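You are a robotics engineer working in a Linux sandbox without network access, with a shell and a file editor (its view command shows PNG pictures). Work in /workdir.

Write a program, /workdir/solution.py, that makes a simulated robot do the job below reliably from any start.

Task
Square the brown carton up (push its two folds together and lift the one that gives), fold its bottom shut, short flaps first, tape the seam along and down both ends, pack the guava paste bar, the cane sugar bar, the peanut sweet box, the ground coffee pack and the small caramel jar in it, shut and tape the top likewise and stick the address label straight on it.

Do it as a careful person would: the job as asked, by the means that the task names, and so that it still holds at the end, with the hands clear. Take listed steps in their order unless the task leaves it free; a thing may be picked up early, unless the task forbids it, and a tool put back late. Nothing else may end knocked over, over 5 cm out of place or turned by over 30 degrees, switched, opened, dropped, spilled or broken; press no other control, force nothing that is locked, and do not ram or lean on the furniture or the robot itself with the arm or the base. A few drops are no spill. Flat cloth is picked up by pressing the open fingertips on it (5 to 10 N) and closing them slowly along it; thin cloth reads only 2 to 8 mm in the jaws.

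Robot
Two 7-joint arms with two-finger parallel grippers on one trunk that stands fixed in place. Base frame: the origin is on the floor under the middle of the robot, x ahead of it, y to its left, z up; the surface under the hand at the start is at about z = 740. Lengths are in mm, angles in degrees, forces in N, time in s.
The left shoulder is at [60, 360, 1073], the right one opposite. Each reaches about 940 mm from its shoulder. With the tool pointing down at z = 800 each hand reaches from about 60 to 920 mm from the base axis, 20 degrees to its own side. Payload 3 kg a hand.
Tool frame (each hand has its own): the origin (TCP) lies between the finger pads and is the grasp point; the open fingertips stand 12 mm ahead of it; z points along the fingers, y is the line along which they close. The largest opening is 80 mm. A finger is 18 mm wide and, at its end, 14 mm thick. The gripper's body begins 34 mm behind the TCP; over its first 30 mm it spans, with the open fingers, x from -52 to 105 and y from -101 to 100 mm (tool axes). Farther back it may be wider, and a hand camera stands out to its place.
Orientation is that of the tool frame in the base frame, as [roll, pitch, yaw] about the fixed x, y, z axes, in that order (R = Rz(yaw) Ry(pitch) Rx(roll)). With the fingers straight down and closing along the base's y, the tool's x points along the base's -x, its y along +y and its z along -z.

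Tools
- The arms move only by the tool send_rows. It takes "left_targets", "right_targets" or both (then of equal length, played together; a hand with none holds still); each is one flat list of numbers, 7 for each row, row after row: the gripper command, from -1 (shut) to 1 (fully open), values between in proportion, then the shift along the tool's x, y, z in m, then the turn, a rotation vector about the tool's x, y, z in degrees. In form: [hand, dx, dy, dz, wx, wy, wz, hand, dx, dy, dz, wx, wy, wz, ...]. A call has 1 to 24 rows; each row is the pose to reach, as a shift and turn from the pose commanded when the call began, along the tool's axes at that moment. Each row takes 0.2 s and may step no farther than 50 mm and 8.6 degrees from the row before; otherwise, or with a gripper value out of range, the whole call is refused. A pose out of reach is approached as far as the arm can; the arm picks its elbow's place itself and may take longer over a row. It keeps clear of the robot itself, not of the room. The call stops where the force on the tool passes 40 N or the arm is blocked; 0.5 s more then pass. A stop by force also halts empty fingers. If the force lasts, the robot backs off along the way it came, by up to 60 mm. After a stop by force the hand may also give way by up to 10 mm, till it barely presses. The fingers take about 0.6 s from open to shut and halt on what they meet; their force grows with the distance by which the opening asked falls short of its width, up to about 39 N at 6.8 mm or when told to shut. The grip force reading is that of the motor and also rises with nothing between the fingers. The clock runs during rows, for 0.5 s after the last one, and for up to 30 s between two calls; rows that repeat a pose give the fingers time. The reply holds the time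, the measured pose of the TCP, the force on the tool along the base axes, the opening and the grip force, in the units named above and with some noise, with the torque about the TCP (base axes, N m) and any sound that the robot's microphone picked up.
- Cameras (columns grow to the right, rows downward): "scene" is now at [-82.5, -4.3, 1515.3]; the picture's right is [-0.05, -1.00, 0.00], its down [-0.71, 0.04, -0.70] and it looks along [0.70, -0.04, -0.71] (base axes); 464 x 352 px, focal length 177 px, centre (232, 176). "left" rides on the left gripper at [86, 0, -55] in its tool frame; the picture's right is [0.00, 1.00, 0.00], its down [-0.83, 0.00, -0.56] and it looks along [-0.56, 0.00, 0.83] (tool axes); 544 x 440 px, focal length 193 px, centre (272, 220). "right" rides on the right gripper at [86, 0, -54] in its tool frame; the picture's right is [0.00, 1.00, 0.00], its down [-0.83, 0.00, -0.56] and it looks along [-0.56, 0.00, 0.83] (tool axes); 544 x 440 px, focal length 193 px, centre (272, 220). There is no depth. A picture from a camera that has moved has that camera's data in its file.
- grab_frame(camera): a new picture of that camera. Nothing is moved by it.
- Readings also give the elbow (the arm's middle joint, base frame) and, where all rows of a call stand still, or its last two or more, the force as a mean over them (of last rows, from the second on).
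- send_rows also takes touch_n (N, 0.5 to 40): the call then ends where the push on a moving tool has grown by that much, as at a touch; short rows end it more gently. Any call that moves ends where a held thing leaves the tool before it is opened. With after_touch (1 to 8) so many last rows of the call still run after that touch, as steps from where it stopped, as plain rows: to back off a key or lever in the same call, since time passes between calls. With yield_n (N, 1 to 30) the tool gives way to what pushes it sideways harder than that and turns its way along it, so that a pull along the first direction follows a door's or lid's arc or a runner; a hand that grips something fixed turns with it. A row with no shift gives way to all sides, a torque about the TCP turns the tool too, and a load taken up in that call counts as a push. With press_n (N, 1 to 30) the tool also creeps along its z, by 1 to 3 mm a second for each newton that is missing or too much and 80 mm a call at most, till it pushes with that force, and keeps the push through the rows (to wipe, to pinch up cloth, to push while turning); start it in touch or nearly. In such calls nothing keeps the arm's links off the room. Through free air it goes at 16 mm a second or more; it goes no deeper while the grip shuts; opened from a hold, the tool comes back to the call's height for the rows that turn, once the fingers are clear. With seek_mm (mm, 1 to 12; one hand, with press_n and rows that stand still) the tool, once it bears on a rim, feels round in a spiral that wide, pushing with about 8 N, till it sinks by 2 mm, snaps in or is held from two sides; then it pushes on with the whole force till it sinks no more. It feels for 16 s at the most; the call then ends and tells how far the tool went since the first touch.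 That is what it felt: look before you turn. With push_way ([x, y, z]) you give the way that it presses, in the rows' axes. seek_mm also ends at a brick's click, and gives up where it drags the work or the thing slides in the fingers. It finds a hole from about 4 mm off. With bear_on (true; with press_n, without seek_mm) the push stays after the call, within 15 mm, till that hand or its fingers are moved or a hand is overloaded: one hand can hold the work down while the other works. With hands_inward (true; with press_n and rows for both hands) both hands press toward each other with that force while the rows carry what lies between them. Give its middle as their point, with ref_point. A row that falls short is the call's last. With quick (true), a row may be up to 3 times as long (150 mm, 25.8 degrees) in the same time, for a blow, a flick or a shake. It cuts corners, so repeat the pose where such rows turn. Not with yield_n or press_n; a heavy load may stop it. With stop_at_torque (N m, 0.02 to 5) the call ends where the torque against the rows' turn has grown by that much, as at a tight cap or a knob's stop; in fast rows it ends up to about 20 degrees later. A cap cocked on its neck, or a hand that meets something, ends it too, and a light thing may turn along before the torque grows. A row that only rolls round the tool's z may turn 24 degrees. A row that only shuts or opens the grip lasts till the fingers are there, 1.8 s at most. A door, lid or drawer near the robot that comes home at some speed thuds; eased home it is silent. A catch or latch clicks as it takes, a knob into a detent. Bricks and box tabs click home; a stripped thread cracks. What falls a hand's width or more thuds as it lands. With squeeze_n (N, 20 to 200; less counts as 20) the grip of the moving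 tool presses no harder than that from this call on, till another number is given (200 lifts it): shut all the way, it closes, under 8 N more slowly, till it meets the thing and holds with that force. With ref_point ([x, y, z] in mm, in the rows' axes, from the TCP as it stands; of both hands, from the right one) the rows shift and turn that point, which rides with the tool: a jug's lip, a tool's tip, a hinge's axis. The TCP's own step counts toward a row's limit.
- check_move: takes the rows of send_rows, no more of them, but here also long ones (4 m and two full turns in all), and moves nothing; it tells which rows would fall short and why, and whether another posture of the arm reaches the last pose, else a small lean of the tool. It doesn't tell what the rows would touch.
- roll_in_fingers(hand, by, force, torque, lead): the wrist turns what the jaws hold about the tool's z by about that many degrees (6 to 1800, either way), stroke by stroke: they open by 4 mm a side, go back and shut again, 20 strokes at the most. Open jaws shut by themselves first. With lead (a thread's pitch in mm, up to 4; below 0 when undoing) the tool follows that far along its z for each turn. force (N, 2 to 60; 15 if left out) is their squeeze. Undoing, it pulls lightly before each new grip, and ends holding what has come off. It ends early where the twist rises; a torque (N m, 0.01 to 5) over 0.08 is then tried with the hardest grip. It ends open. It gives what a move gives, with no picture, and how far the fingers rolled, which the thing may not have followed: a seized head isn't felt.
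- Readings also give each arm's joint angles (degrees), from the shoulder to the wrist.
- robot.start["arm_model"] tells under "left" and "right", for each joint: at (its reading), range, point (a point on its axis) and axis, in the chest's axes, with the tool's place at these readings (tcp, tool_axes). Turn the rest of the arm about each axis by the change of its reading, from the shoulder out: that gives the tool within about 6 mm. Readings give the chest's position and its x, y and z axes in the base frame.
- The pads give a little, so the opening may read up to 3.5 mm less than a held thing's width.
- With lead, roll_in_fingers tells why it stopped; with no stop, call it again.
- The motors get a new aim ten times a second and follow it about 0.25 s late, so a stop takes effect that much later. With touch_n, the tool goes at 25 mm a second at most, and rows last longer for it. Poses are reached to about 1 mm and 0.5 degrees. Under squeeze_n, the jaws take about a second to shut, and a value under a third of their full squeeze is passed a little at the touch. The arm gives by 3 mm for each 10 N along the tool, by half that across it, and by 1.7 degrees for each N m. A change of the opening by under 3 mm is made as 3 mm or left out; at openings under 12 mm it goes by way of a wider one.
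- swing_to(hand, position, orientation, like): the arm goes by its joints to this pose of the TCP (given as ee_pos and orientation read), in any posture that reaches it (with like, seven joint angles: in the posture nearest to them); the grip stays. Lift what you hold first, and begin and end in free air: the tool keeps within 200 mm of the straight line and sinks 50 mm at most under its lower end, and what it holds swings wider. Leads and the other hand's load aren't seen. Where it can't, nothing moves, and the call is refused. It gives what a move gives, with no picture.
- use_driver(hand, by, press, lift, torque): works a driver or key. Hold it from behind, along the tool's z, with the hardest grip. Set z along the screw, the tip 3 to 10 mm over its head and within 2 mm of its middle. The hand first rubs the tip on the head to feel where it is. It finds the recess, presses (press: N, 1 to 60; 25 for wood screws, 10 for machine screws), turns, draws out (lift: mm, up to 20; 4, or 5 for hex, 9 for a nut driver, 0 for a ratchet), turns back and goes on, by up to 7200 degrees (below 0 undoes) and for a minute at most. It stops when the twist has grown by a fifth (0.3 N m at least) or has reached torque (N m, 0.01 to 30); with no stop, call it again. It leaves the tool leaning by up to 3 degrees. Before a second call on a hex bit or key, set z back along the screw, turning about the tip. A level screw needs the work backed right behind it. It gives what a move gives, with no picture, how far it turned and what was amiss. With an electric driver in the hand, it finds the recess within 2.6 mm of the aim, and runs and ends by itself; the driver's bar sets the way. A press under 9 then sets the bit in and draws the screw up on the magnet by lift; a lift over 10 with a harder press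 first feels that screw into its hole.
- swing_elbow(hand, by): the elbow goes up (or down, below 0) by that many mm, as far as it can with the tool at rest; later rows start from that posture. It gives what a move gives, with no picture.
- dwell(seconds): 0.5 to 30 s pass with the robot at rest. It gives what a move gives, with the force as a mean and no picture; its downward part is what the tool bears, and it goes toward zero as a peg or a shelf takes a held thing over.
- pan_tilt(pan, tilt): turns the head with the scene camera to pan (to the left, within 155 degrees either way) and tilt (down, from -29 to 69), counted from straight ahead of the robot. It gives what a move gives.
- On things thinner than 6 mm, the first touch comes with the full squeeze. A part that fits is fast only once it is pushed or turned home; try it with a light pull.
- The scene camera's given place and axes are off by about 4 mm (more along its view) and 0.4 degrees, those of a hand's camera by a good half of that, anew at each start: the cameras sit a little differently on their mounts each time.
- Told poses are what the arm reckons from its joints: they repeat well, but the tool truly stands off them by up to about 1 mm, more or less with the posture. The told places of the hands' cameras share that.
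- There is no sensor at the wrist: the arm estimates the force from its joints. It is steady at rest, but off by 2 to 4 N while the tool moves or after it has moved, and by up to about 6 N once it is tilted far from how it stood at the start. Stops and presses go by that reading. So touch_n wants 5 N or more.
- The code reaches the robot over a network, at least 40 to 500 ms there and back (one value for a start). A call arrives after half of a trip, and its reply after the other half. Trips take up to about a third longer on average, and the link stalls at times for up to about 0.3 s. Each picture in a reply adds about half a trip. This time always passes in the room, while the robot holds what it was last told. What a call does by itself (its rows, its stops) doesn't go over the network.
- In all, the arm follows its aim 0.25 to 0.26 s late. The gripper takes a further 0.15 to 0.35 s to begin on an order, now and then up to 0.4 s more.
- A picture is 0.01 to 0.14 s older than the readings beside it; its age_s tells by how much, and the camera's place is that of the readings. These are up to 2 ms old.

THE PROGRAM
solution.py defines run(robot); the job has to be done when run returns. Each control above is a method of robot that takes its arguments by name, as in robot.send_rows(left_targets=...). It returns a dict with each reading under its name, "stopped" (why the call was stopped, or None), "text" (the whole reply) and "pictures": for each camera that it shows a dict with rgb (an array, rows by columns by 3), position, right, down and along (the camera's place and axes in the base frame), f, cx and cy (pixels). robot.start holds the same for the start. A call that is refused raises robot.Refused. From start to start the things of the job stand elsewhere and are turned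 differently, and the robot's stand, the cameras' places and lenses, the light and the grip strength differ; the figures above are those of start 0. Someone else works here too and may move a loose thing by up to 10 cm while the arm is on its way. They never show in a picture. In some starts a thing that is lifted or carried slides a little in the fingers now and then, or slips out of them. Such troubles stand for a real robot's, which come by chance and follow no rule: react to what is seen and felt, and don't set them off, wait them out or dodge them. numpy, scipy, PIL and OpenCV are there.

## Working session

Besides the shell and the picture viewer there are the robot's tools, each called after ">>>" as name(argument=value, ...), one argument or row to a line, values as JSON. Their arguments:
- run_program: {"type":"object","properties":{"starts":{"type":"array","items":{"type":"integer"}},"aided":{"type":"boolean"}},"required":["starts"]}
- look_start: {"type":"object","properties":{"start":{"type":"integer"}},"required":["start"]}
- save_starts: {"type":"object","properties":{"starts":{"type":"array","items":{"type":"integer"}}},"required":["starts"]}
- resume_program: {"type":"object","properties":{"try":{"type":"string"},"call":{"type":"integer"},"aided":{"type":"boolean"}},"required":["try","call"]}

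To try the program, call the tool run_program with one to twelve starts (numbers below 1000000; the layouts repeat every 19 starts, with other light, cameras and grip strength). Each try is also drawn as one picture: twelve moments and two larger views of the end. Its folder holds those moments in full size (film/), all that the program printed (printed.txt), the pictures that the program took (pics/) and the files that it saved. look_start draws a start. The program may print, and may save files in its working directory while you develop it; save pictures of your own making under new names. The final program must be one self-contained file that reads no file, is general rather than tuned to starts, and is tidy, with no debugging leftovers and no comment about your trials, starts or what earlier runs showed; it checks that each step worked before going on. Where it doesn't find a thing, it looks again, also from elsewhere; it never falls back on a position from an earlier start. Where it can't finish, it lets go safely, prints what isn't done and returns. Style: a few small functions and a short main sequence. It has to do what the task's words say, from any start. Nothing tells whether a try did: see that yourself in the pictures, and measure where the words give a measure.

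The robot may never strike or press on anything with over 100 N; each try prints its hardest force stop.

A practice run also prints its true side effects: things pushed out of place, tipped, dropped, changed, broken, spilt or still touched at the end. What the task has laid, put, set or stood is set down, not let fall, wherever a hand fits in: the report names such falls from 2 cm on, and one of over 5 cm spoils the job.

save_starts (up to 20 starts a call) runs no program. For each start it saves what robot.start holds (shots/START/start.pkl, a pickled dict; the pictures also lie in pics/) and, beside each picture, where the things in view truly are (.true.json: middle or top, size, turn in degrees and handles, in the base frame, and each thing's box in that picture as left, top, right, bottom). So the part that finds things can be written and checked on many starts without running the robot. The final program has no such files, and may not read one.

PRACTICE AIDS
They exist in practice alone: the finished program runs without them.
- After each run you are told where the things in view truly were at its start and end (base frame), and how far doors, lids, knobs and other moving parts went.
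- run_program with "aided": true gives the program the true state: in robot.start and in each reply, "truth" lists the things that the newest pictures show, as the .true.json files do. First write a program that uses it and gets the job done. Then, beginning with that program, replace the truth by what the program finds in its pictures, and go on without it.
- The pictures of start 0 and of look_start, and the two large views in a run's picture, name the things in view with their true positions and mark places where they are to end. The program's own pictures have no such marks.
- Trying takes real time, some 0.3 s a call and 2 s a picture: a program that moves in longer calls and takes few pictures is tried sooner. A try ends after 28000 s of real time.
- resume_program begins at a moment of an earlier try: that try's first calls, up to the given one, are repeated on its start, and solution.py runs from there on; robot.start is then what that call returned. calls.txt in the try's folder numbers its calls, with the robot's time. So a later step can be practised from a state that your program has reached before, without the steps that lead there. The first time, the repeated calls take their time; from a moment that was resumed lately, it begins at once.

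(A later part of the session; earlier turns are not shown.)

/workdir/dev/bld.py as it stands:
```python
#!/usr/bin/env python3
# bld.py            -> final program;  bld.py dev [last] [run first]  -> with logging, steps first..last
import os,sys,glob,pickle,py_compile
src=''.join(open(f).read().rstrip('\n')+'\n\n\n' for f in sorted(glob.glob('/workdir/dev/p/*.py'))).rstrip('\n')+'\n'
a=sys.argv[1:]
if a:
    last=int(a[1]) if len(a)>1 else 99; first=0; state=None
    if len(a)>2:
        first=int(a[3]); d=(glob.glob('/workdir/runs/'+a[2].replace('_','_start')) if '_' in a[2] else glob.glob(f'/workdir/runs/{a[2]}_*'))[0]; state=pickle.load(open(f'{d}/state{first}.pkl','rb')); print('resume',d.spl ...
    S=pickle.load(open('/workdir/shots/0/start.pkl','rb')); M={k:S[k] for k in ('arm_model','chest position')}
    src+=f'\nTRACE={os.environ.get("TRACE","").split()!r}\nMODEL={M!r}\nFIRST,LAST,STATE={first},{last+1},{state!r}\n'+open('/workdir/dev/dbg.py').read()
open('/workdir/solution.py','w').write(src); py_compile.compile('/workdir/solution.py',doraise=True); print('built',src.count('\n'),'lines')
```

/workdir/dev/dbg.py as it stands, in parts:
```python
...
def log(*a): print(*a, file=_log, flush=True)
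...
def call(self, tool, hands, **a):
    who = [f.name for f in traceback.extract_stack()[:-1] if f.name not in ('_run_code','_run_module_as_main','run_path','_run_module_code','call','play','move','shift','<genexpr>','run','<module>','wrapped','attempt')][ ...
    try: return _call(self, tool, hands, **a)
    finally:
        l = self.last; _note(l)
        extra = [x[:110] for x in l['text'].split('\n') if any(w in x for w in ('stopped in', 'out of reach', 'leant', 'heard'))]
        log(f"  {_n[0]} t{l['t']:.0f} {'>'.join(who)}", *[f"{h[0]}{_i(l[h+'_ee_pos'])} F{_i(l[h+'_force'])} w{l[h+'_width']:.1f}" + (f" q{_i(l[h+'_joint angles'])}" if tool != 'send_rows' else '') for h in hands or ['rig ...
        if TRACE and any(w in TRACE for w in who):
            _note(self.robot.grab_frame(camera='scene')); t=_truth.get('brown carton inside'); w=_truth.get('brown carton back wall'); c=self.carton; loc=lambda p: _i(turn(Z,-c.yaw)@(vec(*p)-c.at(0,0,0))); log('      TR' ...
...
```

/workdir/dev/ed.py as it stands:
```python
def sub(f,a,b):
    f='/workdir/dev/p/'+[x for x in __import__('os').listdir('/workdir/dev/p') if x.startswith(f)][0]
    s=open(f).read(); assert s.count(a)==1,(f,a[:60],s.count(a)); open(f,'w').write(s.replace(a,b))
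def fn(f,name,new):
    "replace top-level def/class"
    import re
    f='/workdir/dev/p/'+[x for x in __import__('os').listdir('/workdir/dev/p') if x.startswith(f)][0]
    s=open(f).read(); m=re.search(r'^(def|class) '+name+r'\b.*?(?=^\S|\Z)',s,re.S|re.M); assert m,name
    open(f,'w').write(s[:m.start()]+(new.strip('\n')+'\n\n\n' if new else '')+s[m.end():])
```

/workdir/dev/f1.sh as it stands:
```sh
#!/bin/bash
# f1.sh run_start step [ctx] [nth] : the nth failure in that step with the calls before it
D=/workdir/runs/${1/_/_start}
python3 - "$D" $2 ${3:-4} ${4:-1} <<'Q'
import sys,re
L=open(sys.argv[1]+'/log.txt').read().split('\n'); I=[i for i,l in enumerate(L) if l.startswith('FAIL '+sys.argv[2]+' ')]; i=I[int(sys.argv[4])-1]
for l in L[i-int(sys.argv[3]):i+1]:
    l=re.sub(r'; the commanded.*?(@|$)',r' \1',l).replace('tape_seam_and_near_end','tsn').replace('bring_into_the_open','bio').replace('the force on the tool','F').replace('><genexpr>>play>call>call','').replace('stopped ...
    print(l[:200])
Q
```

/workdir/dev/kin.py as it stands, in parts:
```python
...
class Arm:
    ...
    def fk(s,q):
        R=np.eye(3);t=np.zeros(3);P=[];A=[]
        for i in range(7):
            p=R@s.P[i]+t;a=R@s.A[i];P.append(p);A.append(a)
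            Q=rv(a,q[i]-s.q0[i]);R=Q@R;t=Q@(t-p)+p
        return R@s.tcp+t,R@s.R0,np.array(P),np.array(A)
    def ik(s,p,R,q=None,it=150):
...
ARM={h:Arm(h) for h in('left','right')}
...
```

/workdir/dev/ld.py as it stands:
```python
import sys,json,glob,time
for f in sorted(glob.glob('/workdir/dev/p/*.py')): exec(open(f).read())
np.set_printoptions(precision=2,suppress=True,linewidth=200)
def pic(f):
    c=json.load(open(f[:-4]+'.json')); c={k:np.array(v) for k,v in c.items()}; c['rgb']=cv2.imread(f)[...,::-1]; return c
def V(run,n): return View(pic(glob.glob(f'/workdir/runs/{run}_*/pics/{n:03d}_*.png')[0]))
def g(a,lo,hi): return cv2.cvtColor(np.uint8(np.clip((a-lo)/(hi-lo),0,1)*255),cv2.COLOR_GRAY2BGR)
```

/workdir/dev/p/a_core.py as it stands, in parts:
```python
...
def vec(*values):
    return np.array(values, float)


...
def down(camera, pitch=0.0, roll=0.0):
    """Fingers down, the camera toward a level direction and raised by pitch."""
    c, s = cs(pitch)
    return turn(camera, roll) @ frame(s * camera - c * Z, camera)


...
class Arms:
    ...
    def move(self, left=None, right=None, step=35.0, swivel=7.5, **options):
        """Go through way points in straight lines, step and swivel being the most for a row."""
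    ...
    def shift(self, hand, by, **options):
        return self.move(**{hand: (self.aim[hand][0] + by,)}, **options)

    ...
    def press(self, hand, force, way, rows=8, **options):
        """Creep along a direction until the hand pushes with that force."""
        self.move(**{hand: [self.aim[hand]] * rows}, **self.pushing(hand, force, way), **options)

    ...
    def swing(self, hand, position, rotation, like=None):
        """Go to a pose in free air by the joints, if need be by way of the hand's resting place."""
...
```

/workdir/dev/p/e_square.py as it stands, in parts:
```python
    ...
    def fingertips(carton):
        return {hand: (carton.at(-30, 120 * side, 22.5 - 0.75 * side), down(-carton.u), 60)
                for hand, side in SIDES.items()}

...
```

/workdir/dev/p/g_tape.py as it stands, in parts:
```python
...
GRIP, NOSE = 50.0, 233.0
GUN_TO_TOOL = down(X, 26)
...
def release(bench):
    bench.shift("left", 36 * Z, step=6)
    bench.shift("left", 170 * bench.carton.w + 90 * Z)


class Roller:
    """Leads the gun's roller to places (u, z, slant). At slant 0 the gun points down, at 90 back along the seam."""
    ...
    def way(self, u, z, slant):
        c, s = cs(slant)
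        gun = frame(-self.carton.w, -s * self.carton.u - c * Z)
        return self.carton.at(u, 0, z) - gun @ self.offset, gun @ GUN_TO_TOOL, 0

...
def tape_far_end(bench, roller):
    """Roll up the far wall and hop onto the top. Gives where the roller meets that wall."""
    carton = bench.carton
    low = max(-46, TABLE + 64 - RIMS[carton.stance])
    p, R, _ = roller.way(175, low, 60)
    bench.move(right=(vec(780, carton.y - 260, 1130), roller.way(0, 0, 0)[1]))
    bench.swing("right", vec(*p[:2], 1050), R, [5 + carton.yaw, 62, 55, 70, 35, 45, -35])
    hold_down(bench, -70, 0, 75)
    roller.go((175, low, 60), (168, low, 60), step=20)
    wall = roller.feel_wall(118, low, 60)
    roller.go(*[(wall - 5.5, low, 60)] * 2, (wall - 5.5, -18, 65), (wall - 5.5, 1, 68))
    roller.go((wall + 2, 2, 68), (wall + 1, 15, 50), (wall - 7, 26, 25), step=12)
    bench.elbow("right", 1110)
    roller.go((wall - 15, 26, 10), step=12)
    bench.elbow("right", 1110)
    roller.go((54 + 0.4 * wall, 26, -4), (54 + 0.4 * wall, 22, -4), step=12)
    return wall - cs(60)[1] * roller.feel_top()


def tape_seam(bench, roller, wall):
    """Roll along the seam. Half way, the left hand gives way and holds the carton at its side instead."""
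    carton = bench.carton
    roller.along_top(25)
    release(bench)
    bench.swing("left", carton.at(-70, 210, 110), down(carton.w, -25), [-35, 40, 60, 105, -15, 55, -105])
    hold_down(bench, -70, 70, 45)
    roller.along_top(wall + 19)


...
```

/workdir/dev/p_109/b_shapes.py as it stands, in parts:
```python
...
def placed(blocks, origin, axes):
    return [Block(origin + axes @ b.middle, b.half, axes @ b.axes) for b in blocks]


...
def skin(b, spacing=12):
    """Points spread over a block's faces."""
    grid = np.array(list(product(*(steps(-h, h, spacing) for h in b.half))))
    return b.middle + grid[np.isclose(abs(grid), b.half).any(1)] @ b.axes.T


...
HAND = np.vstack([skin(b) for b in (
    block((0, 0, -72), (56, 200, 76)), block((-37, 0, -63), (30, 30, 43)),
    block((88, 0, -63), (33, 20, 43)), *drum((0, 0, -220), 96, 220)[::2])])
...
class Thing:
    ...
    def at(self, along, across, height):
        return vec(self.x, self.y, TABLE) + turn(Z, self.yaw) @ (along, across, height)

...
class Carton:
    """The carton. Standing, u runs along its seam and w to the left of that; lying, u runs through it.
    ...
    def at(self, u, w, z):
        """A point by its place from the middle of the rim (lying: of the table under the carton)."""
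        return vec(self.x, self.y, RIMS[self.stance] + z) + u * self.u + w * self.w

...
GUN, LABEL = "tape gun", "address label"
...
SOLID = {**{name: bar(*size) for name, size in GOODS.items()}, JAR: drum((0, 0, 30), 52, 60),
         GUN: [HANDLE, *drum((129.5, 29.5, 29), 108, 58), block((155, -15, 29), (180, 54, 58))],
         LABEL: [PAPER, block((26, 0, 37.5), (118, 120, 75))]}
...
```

>>> resume_program(
  try="109_start100",
  call=134,
  aided=true,
)

```text
start 100: the program ran to its end; ended at 1213 s after 577 calls; force stops 0; side effects: none; picture: runs/112_start100/film.png
truly, at the start (base frame, mm): brown carton middle [708.0, 8.0, 742.0], turned -80.0 degrees; guava paste bar middle [644.0, 219.0, 756.0], turned -94.0 degrees; brown carton inside top [664.0, 0.0, 828.0], turned -80.0 degrees; cane sugar bar middle [749.0, 217.0, 754.0], turned 169.0 degrees; peanut sweet box middle [934.0, 243.0, 757.0], turned -67.0 degrees; ground coffee pack middle [765.0, 371.0, 759.0], turned -84.0 degrees; small caramel jar middle [865.0, 455.0, 770.0], turned -39.0 degrees; address label middle [665.0, -553.0, 815.0], turned -117.0 degrees; brown carton back bottom flap middle [645.0, -176.0, 752.0], turned to 0.0 degrees (shut 90.0, open 0.0); brown carton front bottom flap middle [615.0, -8.0, 742.0], turned to 0.0 degrees (shut 90.0, open 0.0); brown carton back wall middle [737.0, -159.0, 752.0], turned to 178.0 degrees (shut 90.0, open 0.0); brown carton left bottom flap middle [613.0, 27.0, 749.0], turned to 0.0 degrees (shut 90.0, open 0.0); red tape gun middle [766.0, -328.0, 769.0], turned -9.0 degrees; brown carton left wall middle [701.0, 43.0, 749.0], turned to 2.0 degrees (shut 90.0, open 0.0); brown carton back top flap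 middle [830.0, -143.0, 752.0], turned to 0.0 degrees (shut 90.0, open 0.0)
truly, at the end (base frame, mm): brown carton middle [686.0, 35.0, 876.0], turned 137.0 degrees; guava paste bar middle [662.0, 399.0, 756.0], turned 1.0 degrees; brown carton inside top [627.0, -28.0, 921.0], turned 137.0 degrees; cane sugar bar middle [720.0, 522.0, 754.0], turned -90.0 degrees; peanut sweet box middle [934.0, 243.0, 757.0], turned -67.0 degrees; ground coffee pack middle [765.0, 371.0, 759.0], turned -84.0 degrees; small caramel jar middle [865.0, 455.0, 770.0], turned -39.0 degrees; address label middle [665.0, -553.0, 815.0], turned -117.0 degrees; brown carton left bottom flap middle [682.0, -79.0, 923.0], turned to 90.0 degrees (shut 90.0, open 0.0); brown carton back bottom flap middle [592.0, -55.0, 927.0], turned to 90.0 degrees (shut 90.0, open 0.0); brown carton left wall middle [713.0, -110.0, 876.0], turned to 87.7 degrees (shut 90.0, open 0.0); brown carton back wall middle [562.0, -87.0, 876.0], turned to 92.3 degrees (shut 90.0, open 0.0); brown carton right bottom flap middle [566.0, 27.0, 923.0], turned to 90.0 degrees (shut 90.0, open 0.0); brown carton right wall middle [536.0, 58.0, 876.0], turned to 87.7 degrees (shut 90.0, open 0.0); brown carton front bottom flap middle [657.0, 3.0, 927.0], turned to 90.2 degrees (shut 90.0, open 0.0); red tape gun middle [778.0, -326.0, 769.0], turned -13.0 degrees
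truly, parts that move: brown carton back bottom flap turns from 90 (shut) to 0 (open) degrees: 0 at the start, -89.9 to 90.3 on the way, 90 at the end; brown carton front bottom flap turns from 90 (shut) to 0 (open) degrees: 0 at the start, -108.5 to 90.3 on the way, 90.2 at the end; brown carton back wall turns from 90 (shut) to 0 (open) degrees: 178 at the start, 45 to 178 on the way, 92.3 at the end; brown carton left bottom flap turns from 90 (shut) to 0 (open) degrees: 0 at the start, 0 to 124.3 on the way, 90 at the end; brown carton left wall turns from 90 (shut) to 0 (open) degrees: 2 at the start, 2 to 135 on the way, 87.7 at the end; brown carton back top flap turns from 90 (shut) to 0 (open) degrees: 0 at the start, -3.2 to 2 on the way, 1.9 at the end; brown carton left top flap turns from 90 (shut) to 0 (open) degrees: 0 at the start, 0 to 0.1 on the way, 0 at the end; brown carton front top flap turns from 90 (shut) to 0 (open) degrees: 0 at the start, -0.2 to 6 on the way, 1.2 at the end
Trouble at 'tape the bottom': the roller has caught
Trouble at 'tape the bottom': a pose was out of reach
Trouble at 'tape the bottom': a pose was out of reach
Trouble at 'tape the bottom': a pose was out of reach
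Trouble at 'tape the bottom': a pose was out of reach
Trouble at 'tape the bottom': a pose was out of reach
Trouble at 'tape the bottom': a pose was out of reach
Trouble at 'tape the bottom': a pose was out of reach
Not done:
```

```bash
cd /workdir/dev; grep -n "STEP 7" -m1 -A75 ../runs/112_start100/log.txt | grep -v "FIT\|approach\|take" | cut -c1-165 | sed 's/; the commanded.*//; s/^[0-9]*-//' | sed -n 5,60p; ./f1.sh 112_100 7 3 2
```

```text
      TR [0 -3 -6] [-6 -90 -51] 135.0 tilt None bbf=53 fbf=35 ftf=1 lbf=88 lw=88 rbf=89
  140 t278 swing>go r[665 -329 975] F[0 3 -4] w50.4 q[4 9 -2 131 -17 14 -154]
      TR [0 -3 -6] [-6 -90 -51] 135.0 tilt None bbf=53 fbf=35 ftf=1 lbf=88 lw=88 rbf=89
  149 t294 tape_shut>tape_far_end r[780 -273 1130] F[-1 2 -9] w21.8
  150 t296 swing>go r[867 -261 1050] F[-2 4 -9] w21.8 q[-39 61 59 75 37 45 -41]
      TR [0 -3 -6] [-6 -90 -51] 135.0 tilt None bbf=53 fbf=35 ftf=1 lbf=88 lw=88 rbf=89
  152 t299 tape_far_end>hold_down l[570 36 1002] F[-3 2 2] w79.9
  153 t301 tape_far_end>hold_down l[571 35 952] F[-2 1 8] w79.2
  154 t303 hold_down>press l[572 35 942] F[-7 5 23] w78.2
  155 t305 tape_far_end>go r[860 -256 946] F[0 2 -7] w21.8
      TR [0 -3 -6] [-6 -89 -51] 135.0 tilt None bbf=90 fbf=90 ftf=2 lbf=90 lw=88 rbf=90
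  157 t308 feel_wall>go r[837 -233 946] F[-1 1 -7] w21.8 heard: rip stopped in row 11 (right hand): the force on the tool changed by as much as was asked; the com
      TR [0 -3 -6] [-6 -89 -51] 135.0 tilt None bbf=90 fbf=90 ftf=2 lbf=90 lw=88 rbf=90
FELT feel_wall 134.0
  159 t310 tape_far_end>go r[841 -236 968] F[4 -3 -7] w22.1 heard: rip
      TR [0 -3 -6] [-6 -88 -51] 135.0 tilt None bbf=90 fbf=90 ftf=2 lbf=90 lw=88 rbf=90
  161 t314 tape_far_end>go r[785 -178 1105] F[-2 2 -8] w21.8 heard: rip
      TR [0 -3 -6] [-6 -88 -51] 135.0 tilt None bbf=90 fbf=90 ftf=2 lbf=90 lw=88 rbf=90
  163 t316 tape_far_end>elbow r[786 -178 1106] F[0 4 -8] w21.8 q[-54 82 90 101 -59 24 2]
  164 t318 tape_far_end>go r[748 -142 1128] F[-2 3 -8] w21.8
      TR [0 -3 -6] [-6 -88 -51] 135.0 tilt None bbf=90 fbf=90 ftf=2 lbf=90 lw=88 rbf=90
  166 t319 tape_far_end>elbow r[749 -142 1128] F[0 3 -8] w21.8 q[-55 83 94 106 -86 28 15]
  167 t321 tape_far_end>go r[710 -102 1133] F[0 4 -7] w21.8
      TR [0 -3 -6] [-6 -88 -51] 135.0 tilt None bbf=90 fbf=90 ftf=2 lbf=90 lw=88 rbf=90
  169 t323 feel_top>press r[709 -103 1127] F[0 3 6] w21.8
FELT feel_top 0.0
  170 t326 along_top>rub r[651 -44 1127] F[3 2 4] w21.8 heard: rip, rip
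      TR [0 -3 -6] [-6 -89 -51] 135.0 tilt None bbf=90 fbf=90 ftf=2 lbf=90 lw=88 rbf=90
  172 t328 tape_seam>release l[570 35 965] F[-2 1 -2] w79.9
  173 t330 tape_seam>release l[690 156 1054] F[-3 0 -1] w79.9
  174 t332 swing>go l[719 184 1037] F[-1 0 0] w79.9 q[-8 39 25 70 6 87 -122]
      TR [1 -2 -6] [-6 -89 -51] 135.0 tilt None bbf=90 btf=1 fbf=90 ftf=1 lbf=90 lw=88 rbf=90
  176 t334 tape_seam>hold_down l[621 84 972] F[-2 0 0] w79.9
  177 t336 tape_seam>hold_down l[620 85 947] F[-2 1 -1] w79.9
  178 t338 hold_down>press l[621 86 943] F[-8 6 26] w79.9
  179 t343 along_top>rub r[556 46 1119] F[4 -22 -6] w25.7 the left forearm leant on something, up to 25 N heard: rip, rip, rip, rip
      TR [1 5 -6] [-6 -82 -51] 135.0 tilt None bbf=90 btf=1 fbf=90 ftf=6 lbf=90 lw=88 rbf=90
FAIL 7 tape the bottom Failed the roller has caught @ tape_shut>tape_seam>along_top>require
    bbf=90 btf=-2 fbf=90 ftf=6 lbf=90 lw=88 rbf=90
  185 t349 let_go>withdraw r[623 -320 1212] F[0 5 -9] w22.1 the left forearm leant on something, up to 20 N heard: snap
  186 t353 let_go>carry r[721 -336 1080] F[0 3 -7] w21.8
  187 t356 let_go r[721 -336 799] F[2 3 -8] w21.8
  188 t357 let_go>lower r[720 -336 771] F[2 3 -1] w21.8
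  189 t359 let_go>grip r[720 -336 769] F[1 3 -2] w39.8
  190 t362 let_go r[721 -336 998] F[1 4 -2] w39.8
  191 t366 swing>go r[620 -330 1099] F[1 0 -2] w39.8 q[-3 1 6 113 0 66 3]
      TR [1 -1 -6] [-5 -87 -51] 135.0 tilt None bbf=90 btf=1 fbf=90 ftf=2 lbf=90 lw=88 rbf=90
  193 t368 let_go>grip l[622 86 943] F[-4 6 24] w79.9
  194 t370 let_go>withdraw l[585 104 1070] F[-1 -1 -2] w79.9
  195 t373 let_go>withdraw l[620 329 1080] F[-2 1 0] w79.9
  196 t377 swing>go l[620 330 1100] F[-2 1 -2] w79.9 q[-11 1 15 113 0 66 3]
      TR [0 -1 -6] [-5 -88 -51] 136.0 tilt None bbf=90 btf=1 fbf=90 ftf=1 lbf=90 lw=88 rbf=90
  198 t380 swing>go l[600 206 1190] F[-3 2 -3] w79.9 q[7 -3 2 107 23 74 -87]
      TR [0 -1 -6] [-5 -88 -51] 136.0 tilt None bbf=90 btf=1 fbf=90 ftf=1 lbf=90 lw=88 rbf=90
  200 t384 swing>go r[600 -234 1190] F[-1 0 0] w39.8 q[0 -4 6 108 23 75 -90]
      TR [0 -1 -6] [-5 -88 -51] 136.0 tilt None bbf=90 btf=1 fbf=90 ftf=1 lbf=90 lw=88 rbf=90
      TR [1 2 -6] [-6 -84 -51] 136.0 tilt None bbf=90 btf=1 fbf=90 ftf=4 lbf=90 lw=88 rbf=90
  250 t461 tape_near_end>go r[550 53 1128] F[3 -11 -3] w22.1 right hand out of reach, approached as far as the arm can: row 1 (row 1: the arm would meet the other arm; sho the left forearm leant on so
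      TR [1 3 -6] [-6 -84 -51] 136.0 tilt None bbf=90 btf=1 fbf=90 ftf=5 lbf=90 lw=88 rbf=90
FAIL 7 tape the bottom Failed a pose was out of reach @ tape_shut>tape_near_end>go>move>require
```

```bash
cd /workdir/runs/112_start100; ls pics | grep -E "^18[0-3].*png"; sed -n 178,181p calls.txt | cut -c1-200; python3 -c "
import cv2,numpy as np,glob
ims=[cv2.imread(f) for f in sorted(glob.glob('pics/18[1-3]*.png'))]
ims=[cv2.resize(i,(560,440)) for i in ims]; cv2.imwrite('/tmp/a.png',np.hstack(ims))"
```

```text
178 338.4 s send_rows
179 343.2 s send_rows
180 343.2 s grab_frame
181 343.3 s grab_frameTraceback (most recent call last):
  File "<string>", line 4, in <module>
    ims=[cv2.resize(i,(560,440)) for i in ims]; cv2.imwrite('/tmp/a.png',np.hstack(ims))
                                                                         ~~~~~~~~~^^^^^
    return _nx.concatenate(arrs, 1, dtype=dtype, casting=casting)
           ~~~~~~~~~~~~~~~^^^^^^^^^^^^^^^^^^^^^^^^^^^^^^^^^^^^^^^
ValueError: need at least one array to concatenate
```

View /tmp/a.png

```text
The path /tmp/a.png does not exist. Please provide a valid path.
```

```bash
cd /workdir/runs/112_start100; ls pics | grep png | sed -n 1,40p | tr '\n' ' '; ls film | head -20 | tr '\n' ' '; df -h /workdir | tail -1; grep -n "^ *1[78][0-9] " log.txt | tail -8 | cut -c1-60
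```

```text
166_right.png 168_scene.png 169_right.png 171_scene.png 173_scene.png 175_right.png 184_scene.png 189_scene.png 191_scene.png 193_scene.png 195_scene.png 198_scene.png 201_scene.png 204_scene.png 208_scene.png 213_scene.png 214_scene.png 215_left.png 216_right.png 226_scene.png 231_scene.png 233_scene.png 235_scene.png 236_left.png 237_right.png 239_scene.png 240_right.png 242_scene.png 244_scene.png 246_right.png 254_scene.png 259_scene.png 261_scene.png 263_scene.png 265_scene.png 268_scene.png 271_scene.png 274_scene.png 278_scene.png 283_scene.png 00_0s.png 01_695s.png 02_857s.png 03_964s.png 04_1010s.png 05_1047s.png 06_1091s.png 07_1111s.png 08_1142s.png 09_1155s.png 10_1178s.png 11_1213s.png /dev/vda        252G  3.5G   78G   5% /
47:  178 t338 hold_down>press l[621 86 943] F[-8 6 26] w79.9
48:  179 t343 along_top>rub r[556 46 1119] F[4 -22 -6] w25.7
52:  184 t344 let_go>withdraw r[550 46 1125] F[2 -16 -20] w2
53:  185 t349 let_go>withdraw r[623 -320 1212] F[0 5 -9] w22
54:  186 t353 let_go>carry r[721 -336 1080] F[0 3 -7] w21.8
55:  187 t356 let_go r[721 -336 799] F[2 3 -8] w21.8
56:  188 t357 let_go>lower r[720 -336 771] F[2 3 -1] w21.8
57:  189 t359 let_go>grip r[720 -336 769] F[1 3 -2] w39.8
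```

```bash
cd /workdir/runs/112_start100; python3 -c "
import cv2,numpy as np,glob
ims=[cv2.imread('pics/'+f) for f in ('208_scene.png','214_scene.png','215_left.png')]
ims=[cv2.resize(i,(560,440)) for i in ims]; cv2.imwrite('/tmp/a.png',np.hstack(ims))"
```

```text
(no output)
```

View /tmp/a.png

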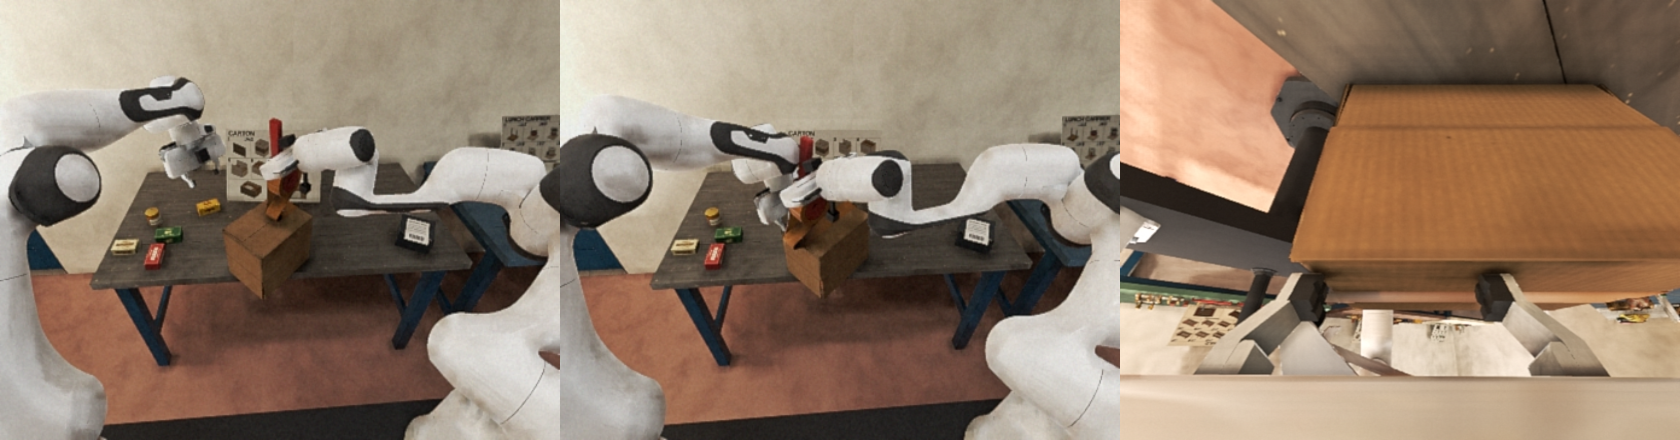

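```bash
cd /workdir/dev; cat > t13.py <<'E'
import kin
exec(open("ld.py").read())
A=kin.ARM['left']; lo,hi=np.degrees(A.rng.T)
def seg(P,a,b):
    t=np.clip((P-a)@(b-a)/((b-a)@(b-a)),0,1); return np.linalg.norm(P-a-t[:,None]*(b-a),axis=1).min()
sg=-np.sign(A.fk(A.home)[3][5][1])
def clear(pts,q):
    x,Q,P,Ax=A.fk(np.radians(q)); f=Ax[4]*np.sign(Ax[4]@(P[5]-P[3])); n=sg*Ax[5]
    return min(seg(pts,P[1],P[3])-65, seg(pts,P[5]-384*f,P[5]-220*f)-58, seg(pts,P[5]+85*n,P[5]+70*n-200*f)-46, seg(pts,P[5],P[6])-55)
def near(p,R,like):
    q=kin.ARM['left'].ik(p,R,like)[0]
    for _ in range(60):
        x,Q,P,Ax=A.fk(np.radians(q)); n=np.linalg.svd(np.vstack([np.cross(Ax,x-P).T/300,Ax.T]))[2][-1]
        d=n@(vec(*like)-q)
        if abs(d)<.5: break
        q,e,a,_=A.ik(p,R,q+n*np.clip(d,-6,6),it=8)
    return q
class B: pass
def gunpts(c):
    b=B(); b.carton=c; r=Roller(b); wall=-137; pts=[]
    for pl in [(u,15,-4) for u in(25,-40,-118)]+[(wall+8,18,-20),(wall-1,17,-35),(wall-5,12,-47),(wall-9,6,-58),(wall-9,-3,-80),(wall+9,-41,-80),(wall+4,-41,-43),(wall-15,-41,-55)]:
        p,R,_=r.way(*pl); G=R@GUN_TO_TOOL.T; o=p-G@vec(GRIP,0,29)
        pts+=[skin(k,20) for k in placed(SOLID[GUN],o,G)]+[HAND@R.T+p]
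    return np.vstack(pts)
if __name__=='__main__':
  c=Carton(626,-25,-45,'bottom up'); q=A.ik(c.at(-70,70,16),down(c.w,-25),[-8,39,25,70,6,87,-122])[0]; print('run 112',np.round(q),clear(gunpts(c),q))
  for stance,y,yaw in(('bottom up',-25,-45),('bottom up',70,-39),('upright',-25,-45),('upright',70,-39)):
    c=Carton(626,y,yaw,stance); pts=gunpts(c)
    for u,pitch in((-70,-25),(-70,-45),(-30,-45),(-30,-55),(0,-45)):
      out=[]
      for like in([0,30,0,100,0,80,-120],[-40,60,70,90,-30,80,-100],[-50,85,95,90,-50,80,-80]):
        R=down(c.w,pitch); q0=near(c.at(u,170,90),R,like); q=q0
        for k in np.linspace(0,1,6): q,e,a,P=A.ik(c.at(u,170-100*k,90-74*k),R,q)
        out.append(f"m{np.minimum(q0-lo,hi-q0).min():.0f},{np.minimum(q-lo,hi-q).min():.0f} q3 {q[2]:.0f} c{clear(pts,q):.0f}")
      print(stance,y,u,pitch,*out,sep=' | ')
E
python3 t13.py
```

```text
run 112 [  -4.   32.   29.   98.    9.   64. -117.] -19.429960862484464
bottom up | -25 | -70 | -25 | m65,70 q3 15 c-29 | m41,41 q3 72 c19 | m23,18 q3 89 c28
bottom up | -25 | -70 | -45 | m54,61 q3 20 c37 | m31,30 q3 74 c57 | m15,8 q3 92 c57
bottom up | -25 | -30 | -45 | m38,54 q3 21 c34 | m27,27 q3 72 c57 | m16,9 q3 92 c57
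bottom up | -25 | -30 | -55 | m16,2 q3 142 c-54 | m16,2 q3 142 c-54 | m16,2 q3 142 c-54
bottom up | -25 | 0 | -45 | m23,40 q3 47 c57 | m24,40 q3 47 c57 | m24,40 q3 47 c57
bottom up | 70 | -70 | -25 | m74,65 q3 11 c-22 | m45,45 q3 75 c18 | m22,18 q3 91 c28
bottom up | 70 | -70 | -45 | m63,69 q3 15 c32 | m35,34 q3 75 c57 | m14,8 q3 92 c57
bottom up | 70 | -30 | -45 | m56,63 q3 17 c32 | m32,31 q3 74 c57 | m15,8 q3 92 c57
bottom up | 70 | -30 | -55 | m49,58 q3 20 c59 | m26,26 q3 75 c68 | m11,3 q3 94 c68
bottom up | 70 | 0 | -45 | m48,58 q3 18 c30 | m29,29 q3 73 c57 | m16,8 q3 92 c57
upright | -25 | -70 | -25 | m61,62 q3 15 c-15 | m36,35 q3 66 c18 | m17,13 q3 83 c28
upright | -25 | -70 | -45 | m49,54 q3 20 c48 | m26,24 q3 69 c57 | m9,3 q3 87 c57
upright | -25 | -30 | -45 | m39,47 q3 20 c45 | m22,21 q3 68 c57 | m10,3 q3 88 c57
upright | -25 | -30 | -55 | m26,41 q3 25 c68 | m16,16 q3 70 c68 | m9,1 q3 88 c68
upright | -25 | 0 | -45 | m11,0 q3 132 c-32 | m11,0 q3 132 c-32 | m11,0 q3 132 c-32
upright | 70 | -70 | -25 | m68,64 q3 12 c-21 | m40,39 q3 67 c18 | m17,13 q3 83 c28
upright | 70 | -70 | -45 | m58,61 q3 16 c50 | m30,28 q3 69 c57 | m9,3 q3 86 c57
upright | 70 | -30 | -45 | m51,55 q3 17 c47 | m27,25 q3 68 c57 | m9,3 q3 87 c57
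upright | 70 | -30 | -55 | m44,50 q3 20 c68 | m22,20 q3 70 c68 | m6,1 q3 86 c68
upright | 70 | 0 | -45 | m45,51 q3 18 c45 | m24,23 q3 68 c57 | m10,3 q3 88 c57
```

```bash
cd /workdir/dev; cat > e16.py <<'E'
from ed import sub,fn
fn('g_','hold_down','''
def hold_down(bench, u, w, R, height):
    """Keep the long flaps, and the carton with them, down with the left fingertips."""
    carton = bench.carton
    bench.move(left=[(carton.at(u, 150, height + 45), R, 80), (carton.at(u, w, height + 45),), (carton.at(u, w, height),)])
    bench.move(left=(carton.at(u, w, 20),), step=8)
    bench.press("left", 24, -Z, rows=10, bear_on=True)
''')
sub('g_','hold_down(bench, -70, 0, 75)','hold_down(bench, -70, 0, down(-carton.u, -10), 75)')
sub('g_','''    bench.swing("left", carton.at(-70, 210, 110), down(carton.w, -25), [-35, 40, 60, 105, -15, 55, -105])
    hold_down(bench, -70, 70, 45)''','''    hold_down(bench, -40, 70, down(carton.w, -47), 35)''')
sub('g_','''    bench.shift("left", 170 * bench.carton.w + 90 * Z)''','''    bench.move(left=(bench.carton.at(-70, 170, 120),))''')
E
python3 e16.py; sed -i "s/\[-2:\]/[-2:]/; s/not in ('_run_code',/not in ('go','_run_code',/" dbg.py; TRACE="along_top tape_near_end" ./bld.py dev 7 109_100 7; cat > tr.sh <<'E'
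#!/bin/bash
# tr.sh run_start from_regex n : compact log
grep -m1 -A$3 -E "$2" /workdir/runs/${1/_/_start}/log.txt | sed 's/; the commanded.*//; s/stopped in //; s/the force on the tool/F/; s/ tilt None//; s/^ *//' | cut -c1-${4:-150}
E
chmod +x tr.sh
```

```text
resume 109_start100 call 134
built 1557 lines
```

>>> resume_program(
  try="109_start100",
  call=134,
  aided=true,
)

```text
start 100: the program ran to its end; ended at 392 s after 68 calls; force stops 0; side effects: none; picture: runs/113_start100/film.png
truly, at the start (base frame, mm): brown carton middle [708.0, 8.0, 742.0], turned -80.0 degrees; guava paste bar middle [644.0, 219.0, 756.0], turned -94.0 degrees; brown carton inside top [664.0, 0.0, 828.0], turned -80.0 degrees; cane sugar bar middle [749.0, 217.0, 754.0], turned 169.0 degrees; peanut sweet box middle [934.0, 243.0, 757.0], turned -67.0 degrees; ground coffee pack middle [765.0, 371.0, 759.0], turned -84.0 degrees; small caramel jar middle [865.0, 455.0, 770.0], turned -39.0 degrees; address label middle [665.0, -553.0, 815.0], turned -117.0 degrees; brown carton back bottom flap middle [645.0, -176.0, 752.0], turned to 0.0 degrees (shut 90.0, open 0.0); brown carton front bottom flap middle [615.0, -8.0, 742.0], turned to 0.0 degrees (shut 90.0, open 0.0); brown carton back wall middle [737.0, -159.0, 752.0], turned to 178.0 degrees (shut 90.0, open 0.0); brown carton left bottom flap middle [613.0, 27.0, 749.0], turned to 0.0 degrees (shut 90.0, open 0.0); red tape gun middle [766.0, -328.0, 769.0], turned -9.0 degrees; brown carton left wall middle [701.0, 43.0, 749.0], turned to 2.0 degrees (shut 90.0, open 0.0); brown carton back top flap middle [830.0, -143.0, 752.0], turned to 0.0 degrees (shut 90.0, open 0.0)
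truly, at the end (base frame, mm): brown carton middle [684.0, 42.0, 876.0], turned 137.0 degrees; guava paste bar middle [662.0, 399.0, 756.0], turned 1.0 degrees; brown carton inside top [625.0, -21.0, 921.0], turned 137.0 degrees; cane sugar bar middle [720.0, 522.0, 754.0], turned -90.0 degrees; peanut sweet box middle [934.0, 243.0, 757.0], turned -67.0 degrees; ground coffee pack middle [765.0, 371.0, 759.0], turned -84.0 degrees; small caramel jar middle [865.0, 455.0, 770.0], turned -39.0 degrees; address label middle [665.0, -553.0, 815.0], turned -117.0 degrees; brown carton right bottom flap middle [564.0, 34.0, 923.0], turned to 90.0 degrees (shut 90.0, open 0.0); brown carton left bottom flap middle [681.0, -71.0, 923.0], turned to 90.0 degrees (shut 90.0, open 0.0); brown carton right wall middle [533.0, 65.0, 876.0], turned to 87.8 degrees (shut 90.0, open 0.0); brown carton left wall middle [711.0, -102.0, 876.0], turned to 87.8 degrees (shut 90.0, open 0.0); brown carton back bottom flap middle [590.0, -48.0, 927.0], turned to 90.1 degrees (shut 90.0, open 0.0); brown carton front bottom flap middle [654.0, 11.0, 927.0], turned to 90.3 degrees (shut 90.0, open 0.0); brown carton back wall middle [560.0, -80.0, 876.0], turned to 92.2 degrees (shut 90.0, open 0.0); brown carton right top flap middle [533.0, 65.0, 787.0], turned to -0.0 degrees (shut 90.0, open 0.0)
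truly, parts that move: brown carton back bottom flap turns from 90 (shut) to 0 (open) degrees: 0 at the start, 0 to 90.3 on the way, 90.1 at the end; brown carton front bottom flap turns from 90 (shut) to 0 (open) degrees: 0 at the start, 0 to 90.3 on the way, 90.3 at the end; brown carton back wall turns from 90 (shut) to 0 (open) degrees: 178 at the start, 92.2 to 178 on the way, 92.2 at the end; brown carton left bottom flap turns from 90 (shut) to 0 (open) degrees: 0 at the start, 0 to 90 on the way, 90 at the end; brown carton left wall turns from 90 (shut) to 0 (open) degrees: 2 at the start, 2 to 87.8 on the way, 87.8 at the end; brown carton back top flap turns from 90 (shut) to 0 (open) degrees: 0 at the start, 0 to 1 on the way, 0.7 at the end; brown carton right bottom flap turns from 90 (shut) to 0 (open) degrees: 88.9 at the start, 88.9 to 90 on the way, 90 at the end; brown carton right wall turns from 90 (shut) to 0 (open) degrees: 87.8 at the start, 87.7 to 87.8 on the way, 87.8 at the end
```

```bash
cd /workdir/dev; ./tr.sh 113_100 "along_top" 36 130; cat tails.py; grep FELT ../runs/113_start100/log.txt | tr '\n' ' '
```

```text
160 t326 along_top>rub r[650 -44 1127] F[1 2 3] w21.8 heard: rip, rip
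TR [0 -3 -6] [-6 -89 -51] 135.0 bbf=90 btf=1 fbf=90 ftf=2 lbf=90 lw=88 rbf=90
162 t328 tape_seam>release l[571 35 965] F[-4 0 -2] w79.9
163 t330 tape_seam>release l[689 157 1042] F[-4 -2 -2] w79.9
164 t334 tape_seam>hold_down l[641 64 962] F[1 1 -2] w79.9
165 t335 tape_seam>hold_down l[641 64 947] F[-1 2 -2] w79.9
166 t338 hold_down>press l[644 63 943] F[-2 1 24] w79.9
167 t342 along_top>rub r[550 56 1127] F[1 4 6] w21.8 heard: rip, rip, rip, rip
TR [0 -3 -6] [-6 -89 -51] 135.0 bbf=90 btf=1 fbf=90 ftf=1 lbf=90 lw=88 rbf=90
169 t348 tape_shut>tape_near_end r[401 205 1003] F[0 5 -11] w22.1
TR [1 -2 -6] [-6 -89 -51] 135.0 bbf=90 btf=1 fbf=90 ftf=1 lbf=90 lw=88 rbf=90
171 t349 tape_shut>tape_near_end r[394 213 983] F[1 6 -11] w22.1
TR [1 -2 -6] [-6 -89 -51] 135.0 bbf=90 btf=1 fbf=90 ftf=1 lbf=90 lw=88 rbf=90
173 t353 tape_shut>tape_near_end r[403 202 946] F[-5 11 -10] w22.1 heard: rip, rip, rip
TR [8 -1 -6] [4 -89 -51] 137.0 bbf=90 btf=1 fbf=90 ftf=1 lbf=90 lw=88 rbf=90
175 t358 tape_shut>tape_near_end r[455 152 1038] F[-1 7 -10] w22.1
TR [8 -1 -6] [4 -89 -51] 137.0 bbf=90 btf=1 fbf=90 ftf=1 lbf=90 lw=88 rbf=90
177 t359 tape_shut>tape_near_end r[456 150 1038] F[0 7 -10] w22.1
TR [8 -1 -6] [4 -89 -51] 137.0 bbf=90 btf=1 fbf=90 ftf=1 lbf=90 lw=88 rbf=90
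179 t360 tape_shut>tape_near_end r[458 149 1038] F[-3 10 -10] w22.1 heard: snap
TR [8 -1 -6] [4 -89 -51] 137.0 bbf=90 btf=1 fbf=90 ftf=1 lbf=90 lw=88 rbf=90
181 t362 tape_shut>tape_near_end r[420 186 1013] F[2 5 -12] w22.1
TR [8 -1 -6] [4 -89 -51] 137.0 bbf=90 btf=1 fbf=90 ftf=1 lbf=90 lw=88 rbf=90
183 t366 tape_shut>tape_near_end r[436 -14 1024] F[1 2 -8] w21.8
TR [8 -1 -6] [4 -89 -51] 137.0 bbf=90 btf=1 fbf=90 ftf=1 lbf=90 lw=88 rbf=90
185 t368 tape_near_end>release l[641 64 966] F[0 0 -2] w79.9
TR [8 -1 -6] [4 -89 -51] 137.0 bbf=90 btf=1 fbf=90 ftf=1 lbf=90 lw=88 rbf=90
187 t370 tape_near_end>release l[688 156 1045] F[-3 0 -2] w79.9
TR [8 -1 -6] [4 -89 -51] 137.0 bbf=90 btf=1 fbf=90 ftf=1 lbf=90 lw=88 rbf=90
189 t374 tape_shut>put_gun_down r[722 -333 794] F[2 2 -8] w21.8
190 t376 tape_shut>put_gun_down r[723 -334 769] F[-1 2 5] w21.8
191 t379 put_gun_down>grip r[723 -334 769] F[0 3 -4] w39.8
192 t381 tape_shut>put_gun_down r[723 -335 994] F[1 4 -5] w39.8
193 t383 measure_carton>swing l[600 206 1190] F[-1 -1 1] w79.9 q[4 -3 5 107 23 74 -87]
194 t386 measure_carton>swing r[600 -233 1190] F[0 -1 0] w39.8 q[2 -4 4 107 23 75 -90]
FIT 195 card 0.97 bottom up 626 -19 -43.4 c90 flaps [90 90 50 106] | true in [625 -21 921] yaw 137.0 bw [560 -80 876] bbf=90 btf=1
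199 t390 check_tape>swing l[531 70 1027] F[-3 1 -2] w79.9 q[14 1 17 125 1 49 -12]
# tails.py RUNGLOB : unfolded tape from the check views (near half by left, far half by right); green ticks at 30/50 mm down
from ld import *
import pickle,re
rows=[]
for d in sorted(glob.glob('/workdir/runs/'+sys.argv[1])):
    cs_=[Carton(**pickle.load(open(f,'rb'))[2]) for f in sorted(glob.glob(d+'/fit*.pkl'))]; cs_=[c for c in cs_]
    got={}
    for f in sorted(glob.glob(d+'/pics/*_left.png')+glob.glob(d+'/pics/*_right.png')):
        p=pic(f); side=1 if 'left' in f[-9:] else -1
        if abs(p['along'][2]+.657)>.03: continue
        for c in cs_:
            if c.stance!='lying' and c.left>70 and np.linalg.norm(p['position']-c.at(-side*267.3,0,181))<3.5:
                s,w=np.meshgrid(np.arange(-200,0,1.)+200*(side<0),np.arange(50,-50,-1.))
                pts=c.at(0,0,2)+np.clip(s,-124,124)[...,None]*c.u+w[...,None]*c.w-np.maximum(abs(s)-124,0)[...,None]*Z
                im=cv2.remap(np.ascontiguousarray(p['rgb'][...,::-1]),np.float32(View(p).project(pts)),None,cv2.INTER_CUBIC)
                im=np.uint8(np.clip(im*(150/np.percentile(im[...,2],70,axis=0))[None,:,None],0,255))
                for k in (124,154,174): x=200-k if side>0 else k; cv2.line(im,(x,0),(x,15),(0,255,0))
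                got.setdefault(c.stance,{}).setdefault(side,[]).append(im); break
    z=np.zeros((100,200,3),np.uint8); k=int(sys.argv[2]) if len(sys.argv)>2 else -1
    row=np.hstack([got.get(st,{}).get(side,[z])[k] for st in ('bottom up','upright') for side in (1,-1)]); cv2.putText(row,d.split('start')[-1],(90,95),0,.5,(255,255,255)); rows.append(row)
cv2.imwrite('/tmp/u.png',np.vstack(rows))
FELT feel_wall 134.2 FELT feel_top -0.3 FELT taped 1.00 FELT taped 1.00 FELT taped 1.00 
```

```bash
cd /workdir/dev; python3 - <<'E'
from ed import sub
sub('g_','hold_down(bench, -40, 70,','hold_down(bench, -30, 68,')
sub('g_','bench.press("left", 24, -Z, rows=10, bear_on=True)','bench.press("left", 28, -Z, rows=10, bear_on=True)')
s=open('tails.py').read()
s=s.replace("if abs(p['along'][2]+.657)>.03: continue","if abs(p['along'][2]+.778)>.03: continue")
s=s.replace("c.left>70 and np.linalg.norm(p['position']-c.at(-side*267.3,0,181))<3.5","np.linalg.norm(p['position']-c.at(-side*220.5,0,147))<3.5")
open('tails.py','w').write(s)
E
python3 tails.py '113_*'; ./bld.py dev
```

```text
built 1557 lines
```

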